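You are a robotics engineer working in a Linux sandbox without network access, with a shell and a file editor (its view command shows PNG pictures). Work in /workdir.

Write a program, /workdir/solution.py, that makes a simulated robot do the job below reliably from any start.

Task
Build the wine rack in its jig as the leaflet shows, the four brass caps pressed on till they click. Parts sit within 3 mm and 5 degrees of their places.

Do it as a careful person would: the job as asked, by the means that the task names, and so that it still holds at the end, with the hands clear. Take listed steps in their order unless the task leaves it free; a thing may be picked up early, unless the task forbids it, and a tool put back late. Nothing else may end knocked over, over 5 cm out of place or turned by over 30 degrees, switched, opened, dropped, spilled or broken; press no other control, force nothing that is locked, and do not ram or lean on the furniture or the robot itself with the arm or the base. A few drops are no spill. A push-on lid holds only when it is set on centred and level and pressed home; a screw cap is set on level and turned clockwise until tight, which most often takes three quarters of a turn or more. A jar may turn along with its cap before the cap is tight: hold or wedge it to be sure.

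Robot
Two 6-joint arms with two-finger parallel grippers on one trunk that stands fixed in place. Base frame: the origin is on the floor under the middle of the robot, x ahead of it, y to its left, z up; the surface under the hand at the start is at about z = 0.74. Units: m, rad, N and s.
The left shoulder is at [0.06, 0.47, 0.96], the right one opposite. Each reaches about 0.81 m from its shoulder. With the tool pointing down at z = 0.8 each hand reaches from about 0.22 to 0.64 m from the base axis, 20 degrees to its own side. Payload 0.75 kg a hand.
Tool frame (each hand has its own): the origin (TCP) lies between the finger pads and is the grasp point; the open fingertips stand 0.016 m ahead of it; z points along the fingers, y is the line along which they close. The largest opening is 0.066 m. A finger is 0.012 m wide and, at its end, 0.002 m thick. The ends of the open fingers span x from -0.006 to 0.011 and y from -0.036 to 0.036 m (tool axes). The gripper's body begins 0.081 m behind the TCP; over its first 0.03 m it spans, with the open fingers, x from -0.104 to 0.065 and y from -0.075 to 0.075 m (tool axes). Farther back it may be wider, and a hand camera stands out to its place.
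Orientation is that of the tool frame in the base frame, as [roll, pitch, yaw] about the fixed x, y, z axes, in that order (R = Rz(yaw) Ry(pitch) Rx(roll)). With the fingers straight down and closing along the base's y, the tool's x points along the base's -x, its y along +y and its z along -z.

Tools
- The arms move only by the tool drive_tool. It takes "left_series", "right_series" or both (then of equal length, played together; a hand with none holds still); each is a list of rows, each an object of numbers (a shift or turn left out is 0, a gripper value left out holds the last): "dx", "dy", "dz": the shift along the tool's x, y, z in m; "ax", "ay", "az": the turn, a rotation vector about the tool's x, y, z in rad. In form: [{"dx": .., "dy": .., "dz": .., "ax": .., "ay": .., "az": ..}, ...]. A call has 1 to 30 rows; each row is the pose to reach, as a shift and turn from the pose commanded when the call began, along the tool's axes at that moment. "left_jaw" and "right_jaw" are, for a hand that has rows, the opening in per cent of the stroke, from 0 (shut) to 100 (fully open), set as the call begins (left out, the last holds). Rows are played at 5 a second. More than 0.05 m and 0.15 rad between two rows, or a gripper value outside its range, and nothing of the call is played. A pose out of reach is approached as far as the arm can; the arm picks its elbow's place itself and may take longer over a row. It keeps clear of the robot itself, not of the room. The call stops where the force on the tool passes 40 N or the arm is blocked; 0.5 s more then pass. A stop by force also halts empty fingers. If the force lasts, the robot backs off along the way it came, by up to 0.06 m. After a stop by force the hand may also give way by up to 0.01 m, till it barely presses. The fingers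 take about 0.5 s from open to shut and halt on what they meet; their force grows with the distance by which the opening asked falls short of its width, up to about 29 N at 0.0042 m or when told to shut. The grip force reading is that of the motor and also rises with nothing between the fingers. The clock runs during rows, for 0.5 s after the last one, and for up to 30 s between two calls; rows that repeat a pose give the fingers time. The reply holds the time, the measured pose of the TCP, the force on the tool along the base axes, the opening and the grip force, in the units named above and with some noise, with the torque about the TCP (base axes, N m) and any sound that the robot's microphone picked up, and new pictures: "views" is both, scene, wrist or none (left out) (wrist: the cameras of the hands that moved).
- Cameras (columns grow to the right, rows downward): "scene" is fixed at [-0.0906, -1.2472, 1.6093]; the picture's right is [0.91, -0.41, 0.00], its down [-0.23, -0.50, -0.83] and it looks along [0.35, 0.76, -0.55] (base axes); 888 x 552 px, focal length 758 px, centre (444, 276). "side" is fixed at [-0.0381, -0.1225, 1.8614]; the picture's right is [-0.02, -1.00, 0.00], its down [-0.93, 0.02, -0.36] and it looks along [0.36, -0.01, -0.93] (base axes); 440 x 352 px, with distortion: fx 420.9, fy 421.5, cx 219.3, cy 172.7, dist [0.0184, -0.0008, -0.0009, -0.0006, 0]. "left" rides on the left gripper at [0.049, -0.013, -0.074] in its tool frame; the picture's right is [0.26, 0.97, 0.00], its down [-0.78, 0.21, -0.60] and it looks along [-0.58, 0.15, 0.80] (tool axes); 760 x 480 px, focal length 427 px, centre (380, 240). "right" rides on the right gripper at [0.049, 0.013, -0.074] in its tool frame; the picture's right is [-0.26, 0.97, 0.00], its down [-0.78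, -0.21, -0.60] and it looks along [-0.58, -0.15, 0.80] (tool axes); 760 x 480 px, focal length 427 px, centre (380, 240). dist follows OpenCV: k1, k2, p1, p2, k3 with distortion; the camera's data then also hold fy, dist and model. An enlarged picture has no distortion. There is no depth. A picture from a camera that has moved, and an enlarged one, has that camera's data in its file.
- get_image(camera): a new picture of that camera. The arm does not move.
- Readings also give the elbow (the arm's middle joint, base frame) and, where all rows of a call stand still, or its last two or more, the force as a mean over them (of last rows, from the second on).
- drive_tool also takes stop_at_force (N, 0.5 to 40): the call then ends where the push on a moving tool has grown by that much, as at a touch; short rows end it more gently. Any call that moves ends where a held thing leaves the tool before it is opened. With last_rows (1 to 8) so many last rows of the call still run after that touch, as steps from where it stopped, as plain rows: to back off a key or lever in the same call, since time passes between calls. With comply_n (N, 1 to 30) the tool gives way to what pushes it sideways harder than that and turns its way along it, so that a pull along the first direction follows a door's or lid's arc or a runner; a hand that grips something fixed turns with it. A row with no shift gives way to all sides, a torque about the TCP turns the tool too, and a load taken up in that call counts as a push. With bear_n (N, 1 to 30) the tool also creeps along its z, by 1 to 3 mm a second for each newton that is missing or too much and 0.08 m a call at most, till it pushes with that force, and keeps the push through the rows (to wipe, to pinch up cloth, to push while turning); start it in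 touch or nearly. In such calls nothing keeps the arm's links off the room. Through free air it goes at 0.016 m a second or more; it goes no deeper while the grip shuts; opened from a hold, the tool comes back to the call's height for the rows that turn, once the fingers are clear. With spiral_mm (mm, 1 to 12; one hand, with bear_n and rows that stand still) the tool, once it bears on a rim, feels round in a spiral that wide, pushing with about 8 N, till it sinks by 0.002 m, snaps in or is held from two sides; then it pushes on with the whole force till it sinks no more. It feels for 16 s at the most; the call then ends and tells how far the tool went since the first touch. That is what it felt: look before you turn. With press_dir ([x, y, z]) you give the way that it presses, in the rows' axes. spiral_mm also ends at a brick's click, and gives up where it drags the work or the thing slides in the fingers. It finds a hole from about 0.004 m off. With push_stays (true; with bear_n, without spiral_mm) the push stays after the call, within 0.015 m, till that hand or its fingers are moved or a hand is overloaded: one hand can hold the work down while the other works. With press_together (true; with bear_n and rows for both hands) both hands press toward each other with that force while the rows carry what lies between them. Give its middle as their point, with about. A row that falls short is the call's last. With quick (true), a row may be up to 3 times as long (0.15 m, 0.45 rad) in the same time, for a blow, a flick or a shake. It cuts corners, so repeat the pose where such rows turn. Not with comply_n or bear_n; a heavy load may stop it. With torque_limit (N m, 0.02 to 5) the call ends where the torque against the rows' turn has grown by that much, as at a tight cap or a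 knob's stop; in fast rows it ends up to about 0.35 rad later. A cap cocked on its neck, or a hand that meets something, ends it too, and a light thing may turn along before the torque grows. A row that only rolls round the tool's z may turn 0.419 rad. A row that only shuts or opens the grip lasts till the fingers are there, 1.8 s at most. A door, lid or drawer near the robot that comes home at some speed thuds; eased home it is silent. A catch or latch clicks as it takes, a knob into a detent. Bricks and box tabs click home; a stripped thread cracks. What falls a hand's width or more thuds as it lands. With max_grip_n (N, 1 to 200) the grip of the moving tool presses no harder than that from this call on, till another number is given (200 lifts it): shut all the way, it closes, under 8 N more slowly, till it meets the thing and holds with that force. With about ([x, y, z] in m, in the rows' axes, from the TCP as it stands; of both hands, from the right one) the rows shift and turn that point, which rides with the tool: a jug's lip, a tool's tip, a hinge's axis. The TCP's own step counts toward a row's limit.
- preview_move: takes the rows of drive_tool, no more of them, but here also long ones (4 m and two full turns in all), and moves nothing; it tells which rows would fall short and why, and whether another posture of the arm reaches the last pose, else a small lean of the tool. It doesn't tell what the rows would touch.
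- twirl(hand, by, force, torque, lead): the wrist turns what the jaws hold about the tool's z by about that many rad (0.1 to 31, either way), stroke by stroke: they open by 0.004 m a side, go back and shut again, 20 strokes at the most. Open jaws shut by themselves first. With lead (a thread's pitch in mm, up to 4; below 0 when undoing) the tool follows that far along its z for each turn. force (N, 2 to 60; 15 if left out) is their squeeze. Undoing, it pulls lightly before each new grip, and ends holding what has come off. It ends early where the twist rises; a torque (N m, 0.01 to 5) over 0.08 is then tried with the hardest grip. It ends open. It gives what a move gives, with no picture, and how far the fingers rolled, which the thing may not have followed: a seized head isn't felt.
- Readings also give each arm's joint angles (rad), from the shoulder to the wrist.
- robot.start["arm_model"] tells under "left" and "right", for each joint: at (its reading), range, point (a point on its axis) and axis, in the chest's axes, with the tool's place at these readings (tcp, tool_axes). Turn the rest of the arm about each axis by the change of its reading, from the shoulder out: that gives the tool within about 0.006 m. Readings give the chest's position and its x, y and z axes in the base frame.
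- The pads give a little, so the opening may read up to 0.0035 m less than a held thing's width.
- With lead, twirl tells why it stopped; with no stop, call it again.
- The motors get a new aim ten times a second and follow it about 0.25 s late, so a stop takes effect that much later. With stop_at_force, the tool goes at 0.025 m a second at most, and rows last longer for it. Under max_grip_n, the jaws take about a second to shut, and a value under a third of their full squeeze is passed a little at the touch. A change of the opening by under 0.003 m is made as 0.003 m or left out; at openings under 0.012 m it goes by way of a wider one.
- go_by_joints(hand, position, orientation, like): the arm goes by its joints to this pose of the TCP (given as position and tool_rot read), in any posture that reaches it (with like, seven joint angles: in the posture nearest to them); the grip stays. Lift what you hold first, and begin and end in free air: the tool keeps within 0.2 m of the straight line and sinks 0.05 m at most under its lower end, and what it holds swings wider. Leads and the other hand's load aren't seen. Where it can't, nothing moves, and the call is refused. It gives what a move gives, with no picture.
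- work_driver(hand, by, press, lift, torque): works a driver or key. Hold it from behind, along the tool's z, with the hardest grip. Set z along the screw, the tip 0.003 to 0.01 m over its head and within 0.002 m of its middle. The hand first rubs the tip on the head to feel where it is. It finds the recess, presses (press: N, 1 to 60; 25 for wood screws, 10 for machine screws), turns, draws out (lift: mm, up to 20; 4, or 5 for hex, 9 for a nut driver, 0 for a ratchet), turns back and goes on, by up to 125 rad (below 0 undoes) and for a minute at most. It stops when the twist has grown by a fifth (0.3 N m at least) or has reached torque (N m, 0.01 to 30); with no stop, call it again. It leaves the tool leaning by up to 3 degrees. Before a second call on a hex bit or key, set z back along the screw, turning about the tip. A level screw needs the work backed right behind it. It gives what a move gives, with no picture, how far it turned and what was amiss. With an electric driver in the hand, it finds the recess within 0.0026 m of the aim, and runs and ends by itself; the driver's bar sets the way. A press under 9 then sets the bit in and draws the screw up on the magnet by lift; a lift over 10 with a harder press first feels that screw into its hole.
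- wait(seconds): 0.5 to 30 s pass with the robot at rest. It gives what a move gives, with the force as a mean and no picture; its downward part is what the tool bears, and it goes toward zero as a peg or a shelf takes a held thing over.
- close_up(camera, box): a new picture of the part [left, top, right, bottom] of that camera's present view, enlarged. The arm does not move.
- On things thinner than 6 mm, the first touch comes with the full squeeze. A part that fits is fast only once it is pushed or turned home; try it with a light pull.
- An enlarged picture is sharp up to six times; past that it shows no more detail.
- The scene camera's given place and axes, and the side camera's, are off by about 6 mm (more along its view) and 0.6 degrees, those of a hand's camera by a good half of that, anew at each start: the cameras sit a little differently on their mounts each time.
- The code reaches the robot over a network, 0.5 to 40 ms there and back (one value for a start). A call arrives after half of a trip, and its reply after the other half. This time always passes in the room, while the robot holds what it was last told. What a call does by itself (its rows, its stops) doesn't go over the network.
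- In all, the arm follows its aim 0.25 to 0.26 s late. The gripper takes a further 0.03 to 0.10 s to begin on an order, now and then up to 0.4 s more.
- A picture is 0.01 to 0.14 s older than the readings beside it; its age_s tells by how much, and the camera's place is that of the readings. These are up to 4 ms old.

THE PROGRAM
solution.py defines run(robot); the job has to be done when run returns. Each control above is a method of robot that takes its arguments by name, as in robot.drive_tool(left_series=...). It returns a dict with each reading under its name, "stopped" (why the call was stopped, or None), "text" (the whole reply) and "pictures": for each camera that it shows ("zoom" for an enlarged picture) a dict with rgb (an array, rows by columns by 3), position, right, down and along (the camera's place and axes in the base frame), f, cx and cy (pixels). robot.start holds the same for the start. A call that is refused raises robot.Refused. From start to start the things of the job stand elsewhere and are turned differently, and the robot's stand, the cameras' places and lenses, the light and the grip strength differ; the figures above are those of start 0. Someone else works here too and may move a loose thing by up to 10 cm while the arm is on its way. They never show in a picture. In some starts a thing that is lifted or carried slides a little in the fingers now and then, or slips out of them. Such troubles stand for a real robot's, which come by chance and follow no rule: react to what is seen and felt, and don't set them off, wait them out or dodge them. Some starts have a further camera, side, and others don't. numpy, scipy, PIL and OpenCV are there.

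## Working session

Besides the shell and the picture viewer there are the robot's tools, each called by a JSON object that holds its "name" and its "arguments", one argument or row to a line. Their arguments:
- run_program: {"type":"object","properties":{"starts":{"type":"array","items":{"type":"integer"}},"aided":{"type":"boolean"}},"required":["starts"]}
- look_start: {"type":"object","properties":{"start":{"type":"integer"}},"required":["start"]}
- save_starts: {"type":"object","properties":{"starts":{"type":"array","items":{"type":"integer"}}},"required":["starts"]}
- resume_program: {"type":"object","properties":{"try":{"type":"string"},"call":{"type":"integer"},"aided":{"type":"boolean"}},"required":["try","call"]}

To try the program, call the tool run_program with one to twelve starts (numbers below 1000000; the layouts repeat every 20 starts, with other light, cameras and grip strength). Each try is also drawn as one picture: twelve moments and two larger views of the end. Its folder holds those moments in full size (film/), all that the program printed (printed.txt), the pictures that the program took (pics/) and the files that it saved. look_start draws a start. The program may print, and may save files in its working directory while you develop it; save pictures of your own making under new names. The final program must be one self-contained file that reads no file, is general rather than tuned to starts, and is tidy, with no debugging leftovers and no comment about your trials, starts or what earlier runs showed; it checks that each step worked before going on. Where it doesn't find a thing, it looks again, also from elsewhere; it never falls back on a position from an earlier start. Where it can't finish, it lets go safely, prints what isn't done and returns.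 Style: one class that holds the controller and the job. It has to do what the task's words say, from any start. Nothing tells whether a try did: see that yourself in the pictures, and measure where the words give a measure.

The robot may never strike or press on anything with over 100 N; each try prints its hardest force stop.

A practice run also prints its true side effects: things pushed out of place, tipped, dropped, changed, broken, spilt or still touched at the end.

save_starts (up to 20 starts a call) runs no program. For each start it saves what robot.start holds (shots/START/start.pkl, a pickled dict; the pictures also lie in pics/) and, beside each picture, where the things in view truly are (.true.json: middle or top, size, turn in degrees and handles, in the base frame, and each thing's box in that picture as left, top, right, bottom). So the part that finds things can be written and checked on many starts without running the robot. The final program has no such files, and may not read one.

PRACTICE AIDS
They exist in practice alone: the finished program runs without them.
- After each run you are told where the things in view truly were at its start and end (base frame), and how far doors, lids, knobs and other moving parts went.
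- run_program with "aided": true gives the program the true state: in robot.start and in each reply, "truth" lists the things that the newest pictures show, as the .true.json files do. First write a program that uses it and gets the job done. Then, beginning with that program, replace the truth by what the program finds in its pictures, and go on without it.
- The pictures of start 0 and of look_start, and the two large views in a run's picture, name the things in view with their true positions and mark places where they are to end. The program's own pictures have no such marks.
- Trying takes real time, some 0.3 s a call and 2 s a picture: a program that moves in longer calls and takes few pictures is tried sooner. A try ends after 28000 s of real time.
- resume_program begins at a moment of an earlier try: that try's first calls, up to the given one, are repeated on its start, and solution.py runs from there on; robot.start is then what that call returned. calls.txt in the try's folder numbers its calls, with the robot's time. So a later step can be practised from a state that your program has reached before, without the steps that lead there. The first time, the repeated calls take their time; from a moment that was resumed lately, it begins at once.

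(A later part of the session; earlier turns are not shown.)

```bash
cd /workdir; ls; ls dev dev/src; wc -l dev/src/*.py; ls runs | tail -15
```

```text
dev
pics
runs
shots
solution.py
start0
dev:
__pycache__
a1.py
a10.py
a11.py
a12.py
a13.py
a14.py
a15.py
a16.py
a17.py
a18.py
a19.py
a2.py
a20.py
a21.py
a22.py
a23.pkl
a23.py
a24.py
a3.py
a4.py
a5.py
a6.py
a7.out
a7.py
a8.py
a9.py
dims.py
ed.py
geo.py
kin.py
lead019.pkl
lg.py
lg.sh
loc0.pkl
loc20.pkl
loose0.pkl
loose1.pkl
loose10.pkl
loose2.pkl
loose3.pkl
loose4.pkl
loose5.pkl
loose6.pkl
loose7.pkl
loose8.pkl
loose9.pkl
m1.png
m2.png
m3.png
mk.sh
mont.py
mounts.pkl
o1
o2
om.py
p.out
plot.py
prep0.pkl
prep1.pkl
prep10.pkl
prep2.pkl
prep3.pkl
prep4.pkl
prep5.pkl
prep6.pkl
prep7.pkl
prep8.pkl
prep9.pkl
rack.py
res.sh
s0.pkl
s1.pkl
src
src_020
sv.py
t1.py
t10.py
t2.py
t3.py
t4.py
t5.py
t6.py
t7.py
t8.py
t9.py
tr.py
u.py
use.sh
v1.py
v2.py
w_dev.py
w_id.py
w_survey.py
w_x.py

dev/src:
a_geometry.py
b_shapes.py
c_vision.py
d_arms.py
d_job.py
e_control.py
f_survey.py
g_plan.py
h_work.py
z_end.py
   93 dev/src/a_geometry.py
  195 dev/src/b_shapes.py
  327 dev/src/c_vision.py
   85 dev/src/d_arms.py
   74 dev/src/d_job.py
  357 dev/src/e_control.py
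  170 dev/src/f_survey.py
  152 dev/src/g_plan.py
  301 dev/src/h_work.py
    3 dev/src/z_end.py
 1757 total
020_start35
020_start36
020_start37
021_start19
021_start22
021_start23
021_start27
021_start28
021_start29
021_start30
021_start33
021_start34
021_start36
021_start38
021_start39
```

```bash
cd /workdir; cat dev/src/g_plan.py
```

```text
    # ------------------------------------------------------------ planning

    def stance_costs(self, arm, handling, jaws, obstacles, worst=1):
        """What it costs to take or leave a part with the jaws at these poses; infinite from worst mm amiss."""
        stages = [lifted(handling.kind, jaws)]
        if obstacles:
            stages += [jaws @ shift(z=-share * handling.back) for share in (0, .5, 1)]
        q, short = self.joints_for(arm, np.array(stages))
        short = short.max(0) / MM
        costs = np.where(short > worst - 1, np.inf, strain(q).max(0) + short)
        for stage in q if obstacles else ():
            use = np.isfinite(costs)
            room = self.room(arm, stage[use], handling.opening, obstacles, enough=5 * MM) / MM
            costs[use] += np.where(room < -worst, np.inf, (1 - room / 5) ** 2)
        return costs

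    def site_costs(self, handling, poses, obstacles=()):
        """The costs of having a part at a pose, or at each of several: by arm, pose, symmetric turn and grip."""
        jaws = (poses[..., None, :, :] @ handling.turns)[..., None, :, :] @ handling.grips
        return np.array([self.stance_costs(arm, handling, jaws, obstacles) for arm in self.arms]) + handling.costs / 2

    def best_move(self, part, handling, taking, leaving, target):
        """The cheapest arm and grip for a move, from the costs at its two ends; after setbacks, also others."""
        costs = taking + leaving.min(1, keepdims=True)
        whims = self.rng.random((len(costs), 1, costs.shape[2])) * 2 * max(self.setbacks - 1, 0)
        a, turned, k = np.unravel_index((costs + whims).argmin(), costs.shape)
        return Record(cost=costs[a, turned, k], arm=self.arms[a], part=part, target=target,
                      grip=handling.turns[turned] @ handling.grips[k])

    def scene_at(self, index, without=None):
        """The obstacles that there will be when a seat's turn comes."""
        wanted = {each.kind for each in SEATS[index:]}
        present = [thing for thing in self.obstacles()
                   if thing is not without and (thing not in self.loose or thing.kind in wanted)]
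        return present + [body(each.kind, each.pose) for each in SEATS[len(self.built):index]]

    def assign(self, kind):
        """The direct moves that fill the open seats of a kind most cheaply, in the seats' order."""
        handling, parts = HANDLING[kind], [part for part in self.loose if part.kind == kind]
        moves = []
        for index in [k for k in range(len(self.built), len(SEATS)) if SEATS[k].kind == kind][:len(parts)]:
            if not moves or SEATS[index - 1].kind != kind:
                takings = [self.site_costs(handling, world(part), self.scene_at(index, part)) for part in parts]
            leaving = self.site_costs(handling, SEATS[index].pose, self.scene_at(index))
            moves.append([self.best_move(part, handling, taking, leaving, SEATS[index])
                          for part, taking in zip(parts, takings)])
        costs = np.array([[min(move.cost, 2 * DETOUR) for move in row] for row in moves]).reshape(len(moves), len(parts))
        costs[:1] += [[10 * np.isinf(move.cost) * (kind == 'post') for move in row] for row in moves[:1]]
        return [moves[i][k] for i, k in zip(*linear_sum_assignment(costs))]

    def skewed_grip(self, part, obstacles):
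        """A way to hold, a little askew, a part that no square grip reaches."""
        handling, bar = HANDLING[part.kind], part.kind in BARS
        lo = np.array([-np.pi, -.09 * bar, 2 * MM, -45 * DEG, -15 * DEG])
        hi = np.array([np.pi, .09 * bar, 6 * MM, 45 * DEG, 15 * DEG])
        choices = []
        for arm in self.arms:
            trials = self.rng.uniform(lo, hi, (1500, 5))
            for scale in (.06, .04, .02, .01, 0):
                yaws = np.round(trials[:, 0] / np.pi) * np.pi if bar else trials[:, 0]
                grips = turn(2, yaws) @ np.array([grip_pose(part.kind, *row[1:]) for row in trials])
                costs = self.stance_costs(arm, handling, world(part) @ grips, obstacles, 15 if scale else 2)
                costs += (trials[:, 4] / hi[4]) ** 2 + (trials[:, 2] / hi[2]) ** 2 + (trials[:, 1] / .1) ** 2
                best = np.argsort(costs)[:30]
                trials = np.clip(np.tile(trials[best], (8, 1)) + scale * (hi - lo) * self.rng.normal(size=(240, 5)), lo, hi)
            choices.append((grips[best[0]], costs[best[0]]))
        grips, costs = map(np.array, zip(*choices))
        taking = np.full((2, len(handling.turns), 2), np.inf)
        taking[[0, 1], 0, [0, 1]] = costs
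        return Record(**{**vars(handling), 'grips': grips, 'costs': np.zeros(2)}), taking

    def free_spots(self, part, obstacles):
        """Poses on the table at which the part would lie clear of everything."""
        places = MAP_GRID[::6, ::6][self.ground[::6, ::6]]
        poses = np.array([shift(x, y) @ turn(2, np.copysign(90 * DEG, y)) for x, y in places]).reshape(-1, 4, 4)
        poses = poses @ HANDLING[part.kind].resting
        points = carry(poses, skin(box(part.shape.lo - 8 * MM, part.shape.hi + 8 * MM), .015))
        others = [thing for thing in obstacles if thing not in (part, self.table)]
        clear = clearance(points, np.zeros(points.shape[1]), others) > 5 * MM
        return poses[clear & self.on_ground(points).all(1)]

    def detour(self, part, target):
        """The move to a spot on the table from which the part can go on to its seat when that one's turn comes."""
        index = [each is target for each in SEATS].index(True)
        now, later = self.scene_at(len(self.built), part), self.scene_at(index, part)
        square = handling = HANDLING[part.kind]
        taking = self.site_costs(handling, world(part), now)
        if taking.min() > 2 * DETOUR and part.kind != 'post':
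            handling, taking = min((handling, taking), self.skewed_grip(part, now), key=lambda way: way[1].min())
        best, spots = Record(cost=np.inf), self.free_spots(part, now + later)
        if taking.min() == np.inf or not len(spots):
            return best
        leaving = self.site_costs(square, target.pose, later).min(1, keepdims=True)
        estimate = sum((self.site_costs(way, spots) + end[:, None]).min((0, 2, 3))
                       for way, end in ((handling, taking.min(1, keepdims=True)), (square, leaving)))
        estimate += DETOUR + np.linalg.norm(spots[:, :2, 3] - world(part)[:2, 3], axis=1) / 2
        for _ in range(25):
            k = estimate.argmin()
            if estimate[k] + .2 >= best.cost:
                break
            move = self.best_move(part, handling, taking, self.site_costs(handling, spots[k], now),
                                  Record(kind=part.kind, pose=spots[k], depth=0))
            move.cost += DETOUR + (self.site_costs(square, spots[k], later) + leaving).min()
            best = move if move.cost < best.cost else best
            estimate += np.linalg.norm(spots[:, :2, 3] - spots[k, :2, 3], axis=1) < .05
            estimate[k] = np.inf
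        return best

    @staticmethod
    def on_table(part):
        handling = HANDLING[part.kind]
        return carry(part.pose, handling.middle)[2] < TABLE_Z + handling.size[2] / 2 + 4 * MM

    def sockets(self):
        return [self.holder.pose @ shift(y=y * MM) for y in HOLDER_HOLES] if self.holder else []

    def astray(self, part):
        """Whether a loose part is elsewhere than on the table or in the holder."""
        return not (self.on_table(part) or any(np.abs(T - part.pose)[:3, 3].max() < 5 * MM for T in self.sockets()))

    def rescue(self, part):
        """The move that takes a stray part to its seat or out of the way, or None."""
        target = next(each for each in SEATS[len(self.built):] if each.kind == part.kind)
        handling, obstacles = HANDLING[part.kind], self.scene_at(len(self.built), part)
        moves = [self.detour(part, target)]
        if target is SEATS[len(self.built)]:
            moves.append(self.best_move(part, handling, self.site_costs(handling, part.pose, obstacles),
                                        self.site_costs(handling, target.pose, obstacles), target))
        move = min(moves, key=lambda each: each.cost)
        return move if move.cost < np.inf else None

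    def plan(self):
        """The next move: one that brings out a part which the growing rack would shut in, or one for the next seat."""
        kind = SEATS[len(self.built)].kind
        for part in filter(self.astray, self.loose):
            return self.rescue(part)
        for later in ('cap', *BARS) if kind == 'post' else ('cap',):
            if later not in self.handy and later != kind:
                awkward = [move for move in self.assign(later) if move.cost > 2 * DETOUR]
                for move in awkward:
                    detour = self.detour(move.part, move.target)
                    if detour.cost < move.cost:
                        return detour
                if not awkward:
                    self.handy.add(later)
        for move in self.assign(kind)[:1]:
            if move.cost > 2 * DETOUR and (self.on_table(move.part) or move.cost == np.inf):
                move = min(move, self.detour(move.part, move.target), key=lambda each: each.cost)
            if move.cost < np.inf:
                return move
        return None
```

```bash
cd /workdir; cat dev/src/h_work.py
```

```text
    # ------------------------------------------------------------ taking a part

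    def take(self, move):
        """Picks a part up; tells whether the hand holds it."""
        arm, part, handling = move.arm, move.part, HANDLING[move.part.kind]
        marks, grasp = carry(part.pose, part.shape.marks), part.pose @ move.grip
        stages = np.array([grasp @ shift(z=-handling.back), grasp, lifted(part.kind, grasp)])
        if not self.travel(arm, self.joints_for(arm, stages)[0], handling.opening):
            return False
        view = self.picture(arm)
        self.locate_jaws(view)
        if not (self.observe([view], part) and self.apart(part)):
            return self.lose(part)
        if part.kind in BARS and self.on_table(part):
            align_along(view, part, self.things())
        if self.seated(part) or np.linalg.norm(carry(part.pose, part.shape.marks) - marks, axis=1).max() > 5 * MM:
            self.handy.discard(part.kind)
            return False
        grasp = part.pose @ move.grip
        if self.settle(arm, grasp @ shift(z=-handling.back / 2), 2 * MM, 2) and self.settle(arm, grasp, 1.2 * MM, 4):
            self.set_jaws(arm, 0)
            if self.grips(arm, part):
                return self.lift(arm, part, move.grip)
            self.set_jaws(arm, handling.opening)
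        self.withdraw(arm, handling)
        return False

    @staticmethod
    def grips(arm, part):
        return -4.5 * MM < arm.width - HANDLING[part.kind].width < 3 * MM

    def lift(self, arm, part, grip):
        """Raises the gripped part, which squares itself between the pads; tells whether it stays in the hand."""
        pose = inverse(world(arm.jaws)) @ part.pose
        closing = pose[:3, :3] @ unit(grip[:3, 1] * [part.kind not in BARS, 1, 0])
        part.pose = PAD @ step_pose(np.r_[0, 0, 0, np.cross(closing, [0, 1, 0])]) @ inverse(PAD) @ pose
        part.pose[1, 3] = 0
        self.loose.remove(part)
        part.parent, arm.held, arm.grip.pose, arm.grip.cov = arm.grip, part, shift(), TAKEN
        self.drive(arm, self.line(arm, lifted(part.kind, world(arm.jaws))))
        if self.grips(arm, part) and not self.observe([self.picture(arm)], part):
            arm.grip.cov = TAKEN + SLIDE
        return self.grips(arm, part)

    def withdraw(self, arm, handling):
        self.drive(arm, self.line(arm, world(arm.jaws) @ shift(z=-handling.back)))

    # ------------------------------------------------------------ putting it in its place

    def place_for(self, target):
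        """A seat's pose, shifted and turned to suit the parts below it as they were seen."""
        marks = carry(target.pose, SHAPES[target.kind].marks)
        below = np.concatenate([carry(part.pose, part.shape.marks) for part in self.built[::-1]] + [np.ones((1, 3))])
        distance = np.linalg.norm(marks[:, None] + [0, 0, target.depth] - below, axis=2)
        meets = distance.min(1) < 25 * MM
        if not meets.any():
            return target.pose
        levers = marks[meets] - marks[meets].mean(0)
        offsets = (below[distance.argmin(1)] - marks)[meets] * [1, 1, 0]
        yaw = np.cross(levers, offsets)[:, 2].sum() / ((levers ** 2).sum() + 1e-6)
        return shift(*offsets.mean(0)) @ target.pose @ turn(2, yaw)

    def post_watcher(self, arm, marks, postures):
        """Takes an arm to where it sees the marks, clear of the other arm in these postures; tells whether it is."""
        worker, focus, crowd = self.other(arm), marks.mean(0), []
        for q in postures:
            frames, jaws = self.true_links(worker, q), self.jaws_at(worker, q)
            poses = [jaws @ part.pose for part in worker.fingers + [worker.palm]] + [frames[3], frames[1]]
            crowd.append([Frame(pose, shape=part.shape) for pose, part in zip(poses, self.parts_of(worker))])
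        toward = np.arctan2(*(arm.base.pose[:3, 3] - focus)[1::-1])
        eyes = [focus + carry(turn(2, toward + side * DEG) @ turn(1, -rise * DEG), [distance, 0, 0])
                for side in range(-60, 61, 20) for rise in (30, 42, 55) for distance in (.24, .29, .34)]
        q = np.r_[[arm.q], self.viewpoints(arm, eyes, focus, 17 * DEG)]
        q = q[self.room(arm, q, arm.width, sum(crowd, []), enough=.05) > .035]
        cameras = self.true_links(arm, q)[6] @ arm.camera.pose
        local = carry(inverse(cameras), marks)
        pixels = local[..., :2] / local[..., 2:] * arm.lens.f + arm.lens.centre
        bare = cast(Record(**vars(arm.lens), blinds=arm.fingers), pixels.reshape(-1, 2) + [0, 30], [])[2] < 0
        framed = ((pixels > 40) & (pixels < arm.lens.size - 40)).all(2) & bare.reshape(pixels.shape[:2])
        sights = cameras[:, None, :3, 3] - marks
        rays = marks[:, None] + unit(sights)[:, :, None] * np.arange(.03, .2, .01)[:, None]
        shut = [part for part in self.built if part.kind == 'post'] + crowd[1]
        free = clearance(rays.reshape(-1, *rays.shape[2:]), np.zeros(rays.shape[2]), shut).reshape(framed.shape)
        cost = (2 * (1 - framed * np.clip(free / .01, 0, 1)).mean(1) + 5 * np.linalg.norm(sights, axis=2).mean(1)
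                + np.abs(unit(sights)[..., 2] - .6).mean(1) + strain(q) / 2 + .03 * np.abs(q - arm.q).sum(1)
                - .3 * (q == arm.q).all(1))
        return any((goal == arm.q).all() or self.travel(arm, [goal]) for goal in q[np.argsort(cost)[:4]])

    def inspect(self, arm, part, watcher, thorough=False):
        """Looks at a part from the working hand and, enlarged, from the watching one; tells whether it shows."""
        views = [self.picture(arm)]
        if watcher:
            marks = carry(world(part), box(part.shape.lo, part.shape.hi))
            pixels = project(watcher.lens, marks)[0]
            zoom = np.clip((watcher.lens.size / (np.ptp(pixels, axis=0) + 100)).min(), 1, 2.2)
            views.append(self.picture(watcher, (pixels.min(0) + pixels.max(0)) / 2, zoom))
        return self.observe(views, part, thorough)

    def put(self, arm, target):
        """Carries the held part to its place and sets it in; tells whether it is there."""
        part, handling, self.clicked = arm.held, HANDLING[target.kind], False
        stances = target.pose @ handling.turns @ inverse(arm.grip.pose @ part.pose)
        turned = handling.turns[self.stance_costs(arm, handling, stances, self.obstacles(), 8).argmin()]

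        def goal(height):
            return shift(z=height) @ self.place_for(target) @ turned @ inverse(arm.grip.pose @ part.pose)

        postures = self.joints_for(arm, np.array([goal(target.depth + 25 * MM), goal(target.depth), goal(0),
                                                  goal(0) @ shift(z=-handling.back)]))[0]
        if not self.travel(arm, postures):
            return False
        marks = carry(shift(z=target.depth) @ target.pose, part.shape.marks)
        seen = not target.depth and self.inspect(arm, part, None)
        watcher = self.other(arm) if not seen and self.post_watcher(self.other(arm), marks, postures) else None
        if not (seen or self.inspect(arm, part, watcher) or not target.depth):
            return False
        self.settle(arm, goal(target.depth + 6 * MM), 1.5 * MM, 2)
        if not target.depth:
            self.inspect(arm, part, watcher)
            self.settle(arm, goal(0), 1.2 * MM, 2)
            return self.grips(arm, part) and self.release(arm, target, watcher)
        for _ in range(8):
            if not (self.grips(arm, part) and self.inspect(arm, part, watcher)):
                return False
            if self.enter(arm, goal, target, watcher) and self.lower(arm, goal, target, watcher):
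                return self.release(arm, target, watcher)
            rise = self.miss(arm, goal(target.depth + 5 * MM))[:, 2].max()
            self.drive(arm, self.line(arm, shift(z=max(rise, 0)) @ world(arm.jaws)))
        return False

    def enter(self, arm, goal, target, watcher):
        """Dips the held part lightly into its seat, anew from above where it meets a rim; tells whether it is in."""
        entry, aside = target.depth - 5 * MM, np.zeros(2)
        for attempt in range(5):
            over, down = [shift(*aside) @ goal(height) for height in (target.depth + 3 * MM, entry)]
            self.drive(arm, np.r_[self.line(arm, over), self.line(arm, down, 3 * MM, over)])
            miss = self.miss(arm, goal(entry))
            if -miss[:, 2].mean() < 2.7 * MM:
                return self.reached(arm, goal, entry, watcher)
            aside += np.clip(.7 * miss.mean(0)[:2], -2 * MM, 2 * MM)
        return False

    def reached(self, arm, goal, height, watcher):
        """Whether the pictures show both ends of the held part down at a height over its seat."""
        return self.inspect(arm, arm.held, watcher, True) and -self.miss(arm, goal(height))[:, 2].min() < 2.7 * MM

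    def lower(self, arm, goal, target, watcher):
        """Lets the held part down from the mouth of its seat; tells whether it is home."""
        for _ in range(3):
            if -self.miss(arm, goal(0))[:, 2].min() < 1.5 * MM:
                return True
            self.drive(arm, self.line(arm, goal(-1 * MM), 5 * MM))
            if self.reached(arm, goal, 0, watcher):
                return True
        return False

    def release(self, arm, target, watcher):
        """Lets go of the held part, draws back and presses a cap home; tells whether the part is in its place."""
        part, handling = arm.held, HANDLING[target.kind]
        part.pose, part.cov, part.parent, arm.held = world(part), spread(1.5, 1), None, None
        self.loose.append(part)
        self.set_jaws(arm, handling.opening)
        self.withdraw(arm, handling)
        seen = self.inspect(arm, part, watcher, True)
        if target is not SEATS[len(self.built)]:
            return self.rest(part) if seen else self.lose(part)
        if part.kind == 'cap':
            if not (self.clicked or self.press(arm, part)):
                return self.lose(part)
            part.pose = self.place_for(target) @ shift(z=-PROUD * MM)
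            return self.adopt(part, part.pose)
        return self.seated(part) if seen else self.lose(part)

    def rest(self, part):
        """Makes a loose part that lies on the table lie on it exactly; tells whether it is there or in the holder."""
        if self.on_table(part):
            handling = HANDLING[part.kind]
            x, y, _ = part.pose[:3, :3] @ handling.resting[0, :3]
            part.pose = shift(*carry(part.pose, handling.middle)[:2]) @ turn(2, np.arctan2(y, x)) @ handling.resting
            part.cov = lying(part.pose, 1.5, .5)
        return not self.astray(part)

    def seated(self, part):
        """Whether a loose wooden part lies in the next seat, which makes it one of the rack."""
        target = SEATS[len(self.built)]
        poses = target.pose @ HANDLING[target.kind].turns
        pose = poses[np.abs(poses - part.pose).sum((1, 2)).argmin()]
        off = np.abs(carry(part.pose, part.shape.marks) - carry(pose, part.shape.marks)).max()
        return part.kind == target.kind != 'cap' and off < 3.5 * MM and self.adopt(part, pose)

    def adopt(self, part, pose):
        self.loose.remove(part)
        self.built.append(part)
        self.seats[part], part.cov = Frame(pose), SEATED
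        return True

    def press(self, arm, cap):
        """Presses a cap home with the shut fingertips; tells whether it clicked."""
        start = world(arm.jaws)
        tip = FINGERTIP[carry(start, FINGERTIP)[:, 2].argmin()]
        self.set_jaws(arm, 0)
        for _ in range(3):
            goal = shift(*carry(cap.pose, [0, 0, CAP_HEIGHT * MM]) - carry(start, tip)) @ start
            over = shift(z=6 * MM) @ goal
            if self.settle(arm, over, 1.2 * MM, 4):
                self.drive(arm, self.line(arm, shift(z=-1 * MM) @ goal, 3 * MM))
                self.push(arm, goal, tip)
            self.drive(arm, np.r_[self.line(arm, over), self.line(arm, start, start=over)])
            if self.clicked or not self.observe([self.picture(arm)], cap):
                break
        return self.clicked

    def push(self, arm, goal, tip):
        """Bears straight down with a fingertip, harder and harder, till there is a click or the tip strays."""
        slack = np.zeros(6)
        for force in range(3, 28, 3):
            miss = carry(goal, tip) - carry(world(arm.jaws), tip)
            if self.clicked or np.hypot(*miss[:2]) > 6 * MM or miss[2] > 10 * MM:
                break
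            q = self.joints_for(arm, shift(z=-miss[2]) @ goal)[0]
            frames, lead = links(q), leads(q) + arm.leads
            give = -force * rises(frames, carry(frames[6], tip)) / STIFFNESS
            slack += .7 * (q - arm.q)
            aim = q + slack + give + lead.mean(0) + np.tanh(give / .004) * (lead[1] - lead[0]) / 2
            if self.play(arm, [aim] * 3)['stopped']:
                break

    def lose(self, part):
        """Gives a part up for lost, keeping in mind where it was last."""
        self.lost.append(body(part.kind, world(part), spread(4, 2)))
        self.handy.discard(part.kind)
        self.loose = [each for each in self.loose if each is not part]
        for arm in self.arms:
            arm.held = None if arm.held is part else arm.held
        return False

    def set_aside(self, arm):
        """Puts the held part down where it can be taken again: a post in the holder, else on the table."""
        part, handling, obstacles = arm.held, HANDLING[arm.held.kind], self.obstacles()
        sockets = [T for T in self.sockets() if part.kind == 'post' and self.apart(body('post', T))]
        for spots, depth in ((np.array(sockets), LOWER_TENON * MM), (self.free_spots(part, obstacles), 0)):
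            if not (len(spots) and arm.held):
                continue
            stances = spots[:, None] @ handling.turns @ inverse(arm.grip.pose @ part.pose)
            costs = np.linalg.norm(spots[:, :3, 3] - world(part)[:3, 3], axis=1)
            best = np.argsort(costs + self.stance_costs(arm, handling, stances, ()).min(1))[:60]
            costs = costs[best] + self.stance_costs(arm, handling, stances[best], obstacles, 4).min(1)
            for spot in spots[best[np.argsort(costs)[:np.isfinite(costs).sum()]]][:3]:
                if arm.held and self.grips(arm, part):
                    self.put(arm, Record(kind=part.kind, pose=spot, depth=depth))

    def let_go(self, arm):
        """Lowers the held part till it or the hand is about to touch something, and opens the hand."""
        part, start = arm.held, world(arm.jaws)
        path = self.line(arm, shift(z=-start[2, 3]) @ start, 3 * MM)
        free = np.cumprod(self.room(arm, path, arm.width, self.obstacles(), part) > 0).sum()
        if free:
            self.drive(arm, path[:free][::-3][::-1])
        self.lose(part)
        self.set_jaws(arm, HANDLING[part.kind].opening)
        self.drive(arm, self.line(arm, shift(z=.03) @ start))

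    def free_hands(self):
        for arm in self.arms:
            if arm.held and self.grips(arm, arm.held):
                self.set_aside(arm)
            if arm.held and self.grips(arm, arm.held):
                self.let_go(arm)
            if arm.held:
                self.lose(arm.held)

    # ------------------------------------------------------------ the job

    def step(self):
        """Makes the next move; tells whether it worked."""
        move = self.plan()
        return move is not None and self.take(move) and self.put(move.arm, move.target)

    def build(self):
        """Fills the seats in the leaflet's order, looking over the table anew when setbacks add up."""
        for _ in range(MOST_MOVES):
            done = len(self.built)
            if done == len(SEATS) or self.setbacks > MOST_SETBACKS:
                break
            self.seek(everywhere=self.setbacks % 3 == 2)
            worked = any(map(self.seated, self.loose)) or self.step()
            self.free_hands()
            self.setbacks = 0 if len(self.built) > done else self.setbacks + (not worked)

    def run(self):
        try:
            self.find_jig()
            self.build()
        except (RuntimeError, ValueError, self.robot.Refused) as error:
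            print('Stopped:', error)
        self.free_hands()
        for arm in self.arms:
            self.make_way(arm)
        missing = ', '.join(each.kind for each in SEATS[len(self.built):])
        print(f'Not done. Still to be fitted: {missing}.' if missing else 'The rack is built and all caps have clicked.')
```

```bash
cd /workdir; cat dev/src/d_job.py dev/src/f_survey.py
```

```text
# ---------------------------------------------------------------- the leaflet's steps and the ways to hold a part

def seat(kind, x, y, z, yaw, depth):
    """A part's place in the rack, and how deep the part goes into what lies below it."""
    return Record(kind=kind, pose=shift(x * MM, y * MM, z * MM) @ turn(2, yaw * DEG), depth=depth * MM)


def layer(bottom, rail_depth, cross_depth):
    z, half = bottom + BAR_HEIGHT / 2, BAR_HEIGHT / 2
    return [seat('rail', PITCH, 0, z, 90, rail_depth), seat('rail', -PITCH, 0, z, 90, rail_depth),
            seat('cross', 0, PITCH, z, 0, cross_depth), seat('cross', 0, -PITCH, z, 0, cross_depth),
            seat('middle', 0, 0, z, 0, half), seat('key', 0, 0, z, 90, half)]


def corners(kind, z, depth):
    return [seat(kind, x * PITCH, y * PITCH, z, 0, depth) for x in (-1, 1) for y in (-1, 1)]


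UPPER_LAYER = BAR_HEIGHT + POST_LENGTH
PROUD = 2  # How far a cap stands up till it is pressed.
SEATS = (layer(0, 6, BAR_HEIGHT / 2) + corners('post', BAR_HEIGHT, LOWER_TENON)
         + layer(UPPER_LAYER, UPPER_TENON, UPPER_TENON - BAR_HEIGHT / 2)
         + corners('cap', UPPER_LAYER + BAR_HEIGHT + PROUD, UPPER_TENON - BAR_HEIGHT - PROUD))
PAD = shift(4.75 * MM, 0, 11 * MM)
FINGERTIP = np.array([[-.3, 0, 16], [9.8, 0, 16]]) * MM


def grip_pose(kind, along, height, tilt, roll=0):
    """The jaws in a part's frame, the fingertips' lowest corner at a height over its underside."""
    low = SHAPES[kind].lo[2] + 5 * MM * (abs(np.sin(tilt)) + np.cos(tilt)) + 14 * MM * abs(np.sin(roll))
    return shift(along, 0, low + height) @ turn(0, roll) @ turn(1, np.pi + tilt) @ inverse(PAD)


def lifted(kind, jaws):
    """Where the jaws go on taking a part: back the way they came with a cap, straight up with the others."""
    return jaws @ shift(z=-40 * MM) if kind == 'cap' else shift(z=35 * MM) @ jaws


def make_handling(kind):
    """How a kind of part is held (poses of the jaws in its frame, with costs), its symmetries and how it rests."""
    if kind == 'post':
        places, steepest = [(0, z, (z - 60) / 200) for z in (60, 75, 90, 104)], 66
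    elif kind == 'cap':
        places, steepest = [(0, 2, 0)], 48
    else:
        places, steepest = [(s * x, 3, (x / 100) ** 2) for x in (20, 36, 52, 68) for s in (-1, 1)], 42
    tilts = np.arange(-steepest, steepest + 1, 6) * DEG
    grips = np.array([grip_pose(kind, x * MM, z * MM, tilt) for x, z, _ in places for tilt in tilts])
    costs = np.array([cost + .5 * (tilt - .1) ** 2 for _, _, cost in places for tilt in tilts])
    shape = SHAPES[kind]
    points, radii = hand_balls(shape.hi[1] - shape.lo[1] + 10 * MM)
    fits = clearance(carry(grips, points), radii, [body(kind, shift())]) > 1.5 * MM
    middle, size = (shape.hi + shape.lo) / 2, (shape.hi - shape.lo)[::-1 if kind == 'post' else 1]
    return Record(kind=kind, grips=grips[fits], costs=costs[fits], width=size[1], opening=size[1] + 10 * MM,
                  turns=turn(2, np.arange(0, 360, 180 if kind in BARS else 15) * DEG),
                  back=(70 if kind == 'post' else 45) * MM, middle=middle, size=size,
                  resting=shift(z=TABLE_Z + size[2] / 2) @ turn(1, 90 * DEG * (kind == 'post')) @ shift(*-middle))


HANDLING = {each.kind: make_handling(each.kind) for each in SEATS[:7] + SEATS[-1:]}
# How unsure a part's pose in the jaws is: on being taken, from look to look, and once it has slid.
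TAKEN, CREEP = spread((2, .4, 2), (.5, 1.5, .5)), spread((.7, .15, .7), (.1, .5, .1))
SLIDE = spread((4, .1, 4), (.1, 4, .1))
SEATED = spread((.8, .8, .3), .3)
YAWS = np.arange(0, 180, 3) * DEG
SURE = .35
DETOUR = 1.2
CARD_LEAN = 25 * DEG
# Places on the left to survey the table from (eye x, y, z and target x, y); the right arm mirrors them.
STATIONS = ((-.15, .11, .33, -.12, .03), (-.19, .3, .33, -.17, .29), (-.13, .38, .36, -.1, .42),
            (-.08, .28, .38, -.04, .28), (.03, .37, .36, .09, .42), (.04, .3, .36, .12, .3), (.1, .14, .34, .17, .1))
MOST_SETBACKS, MOST_MOVES = 8, 70


    # ------------------------------------------------------------ finding things

    def find_jig(self):
        """Finds the jig, makes it the world's origin and locates both hands by it."""
        for x, y in ((-.1, .17), (-.02, .13), (-.14, .26)):
            views = [self.look_from(arm, np.array([x, side * y, .42]), np.array([x + .1, side * .06, 0]))
                     for arm, side in zip(self.arms, (1, -1))]
            views = [view for view in views if view]
            for view in views:
                self.locate_jaws(view)
            for view in views:
                chance = table_map([view], [], 0)
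                for _, pose in oblongs(chance[..., PLY], chance[..., TABLE], *BOARD[:2], YAWS[:30] - 45 * DEG, 1):
                    self.fixtures = [self.jig]
                    self.move_origin(pose)
                    if self.observe([view]):
                        return [self.observe([other]) for other in views if other is not view]
                    self.move_origin(inverse(pose))
                    self.fixtures = []
        raise RuntimeError('the jig is not to be seen')

    def move_origin(self, pose):
        self.keep_out[0].pose = inverse(pose) @ self.keep_out[0].pose
        for arm in self.arms:
            arm.stand = inverse(pose) @ arm.stand
            self.pose_arm(arm)

    def look_round(self, arm, stations):
        """Views of the table from the stations (eye x, y, z and target x, y) that the arm gets to."""
        views = []
        for station in stations:
            view = self.look_from(arm, np.array(station[:3]), np.r_[station[3:], 0])
            if view:
                self.locate_jaws(view)
                self.observe([view])
                views.append(self.freeze(view))
        return views

    def tour(self):
        """Views of the whole table, from slightly different places each time."""
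        views = []
        for arm, side in zip(self.arms, (1, -1)):
            self.make_way(self.other(arm))
            jitter = self.rng.uniform(-.03, .03, 5) * bool(self.fixtures[1:] or self.setbacks)
            views += self.look_round(arm, np.multiply(STATIONS, [1, side, 1, 1, side]) + jitter)
        return views

    def match(self, views, things, scenery):
        """Fits a guessed thing, and those that ride on it, to the views; tells how well they show there."""
        thing, scenery = things[0], scenery + things
        shown = [len(samples(view, things, scenery, 14).point) for view in views]
        best = [views[k] for k in np.argsort(shown)[::-1][:3] if shown[k] > .2 * max(shown)]
        if not best:
            return 0
        guess = thing.pose
        search(best[0], things, scenery, [thing], self.rng, 400)
        result = fit(best, things, scenery, [thing], [guess], (8, 5, 3, 3))
        thing.cov = result.cov[thing] + lying(thing.pose, 1.5, .5)
        notches = notches_agree(views, thing, scenery) if thing.kind in BARS else 0
        return result.support * np.mean([filled(best, each, scenery) for each in things]) ** .5 * (1 + notches / 2)

    def find_posts(self, views):
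        """Finds the holder with the posts in it."""
        chance, tries = table_map(views, self.things(), TABLE_Z + HOLDER[2] * MM), []
        wood = chance[..., PLY] + chance[..., BEECH] + chance[..., OAK] / 2
        for _, spot in oblongs(wood, chance[..., TABLE], *HOLDER[1::-1], YAWS, 4):
            pose = shift(z=TABLE_Z + HOLDER[2] * MM) @ spot @ turn(2, 90 * DEG)
            holder = body('holder', pose, lying(pose, 10, 3))
            things = [holder] + [body('post', shift(y=y * MM), parent=holder) for y in HOLDER_HOLES]
            tries.append((self.match(views, things, self.things()), things))
        score, things = max(tries, key=lambda row: row[0], default=(0, None))
        if score > SURE:
            self.holder = things[0]
            self.fixtures.append(self.holder)
            self.loose += [body('post', world(post), spread((1, 1, .3), (.4, .4, .01))) for post in things[1:]]

    def find_walls(self, views):
        """Keeps the arms off the leaflet and the other cards, which lean back from the far side of the table."""
        chance = table_map(views, self.things(), TABLE_Z)
        self.ground = cv2.morphologyEx(np.uint8(chance[..., TABLE] > .5), cv2.MORPH_CLOSE, np.ones((17, 17))) > 0
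        card = (cv2.blur(chance[..., CARD], (3, 2)) > .6) & (MAP_GRID[..., 0] > BOARD[0] / 2 * MM)
        strips = card.reshape(len(card), -1, 5).any(2)
        feet = np.where(strips.any(0), MAP_GRID[strips.argmax(0), 0, 0] - 8 * MM, MAP_GRID[-1, 0, 0])
        feet = np.floor(np.minimum(feet, np.median(feet)) / .005) * .005
        firsts = np.flatnonzero(np.diff(feet, prepend=0))
        self.keep_out = [Frame(shift(feet[a], MAP_GRID[0, 5 * a, 1], TABLE_Z) @ turn(1, CARD_LEAN),
                               shape=blocks_shape(((0, 0, 0), (200, 20 * (b - a), 400))))
                         for a, b in zip(firsts, [*firsts[1:], len(feet)])]

    def lacking(self, kind):
        return sum(each.kind == kind for each in SEATS) - sum(thing.kind == kind for thing in self.things())

    def forget_gone(self, views):
        """Forgets the loose parts whose places the views show bare."""
        for part in list(self.loose):
            chances = colours_at(views, part, self.things())
            if len(chances) > 12 and chances.mean() < .2:
                self.loose.remove(part)
                self.handy.discard(part.kind)

    def accept(self, score, part):
        """Takes a guessed part for real if it shows, is lacking and has room; tells whether it did."""
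        if score > SURE and self.lacking(part.kind) > 0 and self.apart(part):
            self.loose.append(part)
        return part in self.loose

    def find_parts(self, views, kinds):
        """Looks on the table for lacking parts of kinds that look alike; notes the places that are in doubt."""
        handling, tries = HANDLING[kinds[0]], []
        length, width, height = handling.size / MM
        length, flips = (POST_LENGTH, (0, np.pi)) if 'post' in kinds else (length, (0,))
        chance = table_map(views, self.things() + self.keep_out, TABLE_Z + .7 * height * MM)
        unseen = ~chance.any(-1)
        inside, around = chance[..., SHAPES[kinds[0]].material] + .12 * unseen, chance[..., TABLE] + unseen
        for score, spot in oblongs(inside, around, length, width, YAWS if length > width else [0],
                                   sum(map(self.lacking, kinds)) + 3):
            poses = [spot @ turn(2, flip) @ handling.resting for flip in flips]
            guesses = [body(kind, pose, lying(pose, 10, 2)) for kind in kinds for pose in poses]
            tries.append((*max([(self.match(views, [guess], self.things()), guess) for guess in guesses],
                               key=lambda row: row[0]), score > .3 and self.on_ground(spot[:3, 3])))
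        doubts = [part for score, part, hint in sorted(tries, key=lambda row: -row[0])
                  if not self.accept(score, part) and hint]
        self.lost += doubts[:sum(map(self.lacking, kinds))]

    def on_ground(self, points):
        cells = np.clip((points[..., :2] - MAP_GRID[0, 0]) // MAP_CELL, 0, np.array(self.ground.shape) - 1).astype(int)
        return self.ground[cells[..., 0], cells[..., 1]]

    def apart(self, part):
        """Whether nearly all of a part's body is free of the other known things."""
        points, others = carry(world(part), part.shape.filling), [each for each in self.things() if each is not part]
        return np.mean(clearance(points[:, None], np.zeros(1), others) < -2 * MM) < .1

    def survey(self, views, guesses=()):
        """Brings the known parts into line with the views, trying the guesses, the next seat and the holder first."""
        if self.holder is None:
            self.find_posts(views)
        if not self.ground.any():
            self.find_walls(views)
        self.forget_gone(views)
        due = SEATS[len(self.built)]
        places = [(due.kind, due.pose)] * bool(self.built) + [('post', pose) for pose in self.sockets()]
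        for part in [*guesses, *[body(kind, pose, spread(2, 1)) for kind, pose in places]]:
            if self.lacking(part.kind) > 0 and self.accept(self.match(views, [part], self.things()), part):
                self.rest(part)
        for kinds in (('rail', 'cross'), ('middle', 'key'), ('cap',), ('post',)):
            if sum(map(self.lacking, kinds)) > 0:
                self.find_parts(views, kinds)

    def look_about(self, place):
        """Views of the surroundings of a place from the nearer arm."""
        arm = min(self.arms, key=lambda each: np.linalg.norm(each.base.pose[:3, 3] - place))
        self.make_way(self.other(arm))
        return self.look_round(arm, [(place[0] + x, place[1] + 1.2 * y, .36, place[0], place[1] + y)
                                     for x, y in ((-.1, -.09), (-.02, 0), (-.1, .09))])

    def seek(self, everywhere):
        """Looks for the parts that aren't known: about where they may be, and once all over the table."""
        views, toured = [], False
        for _ in range(4):
            guesses, self.lost = self.lost, []
            lacking = any(self.lacking(kind) > 0 for kind in HANDLING)
            if not toured and (everywhere or lacking and not guesses):
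                views, toured = views + self.tour(), True
            elif not (lacking and guesses):
                break
            for guess in guesses:
                views += self.look_about(guess.pose[:3, 3])
            self.survey(views, list(filter(self.astray, guesses)))
```

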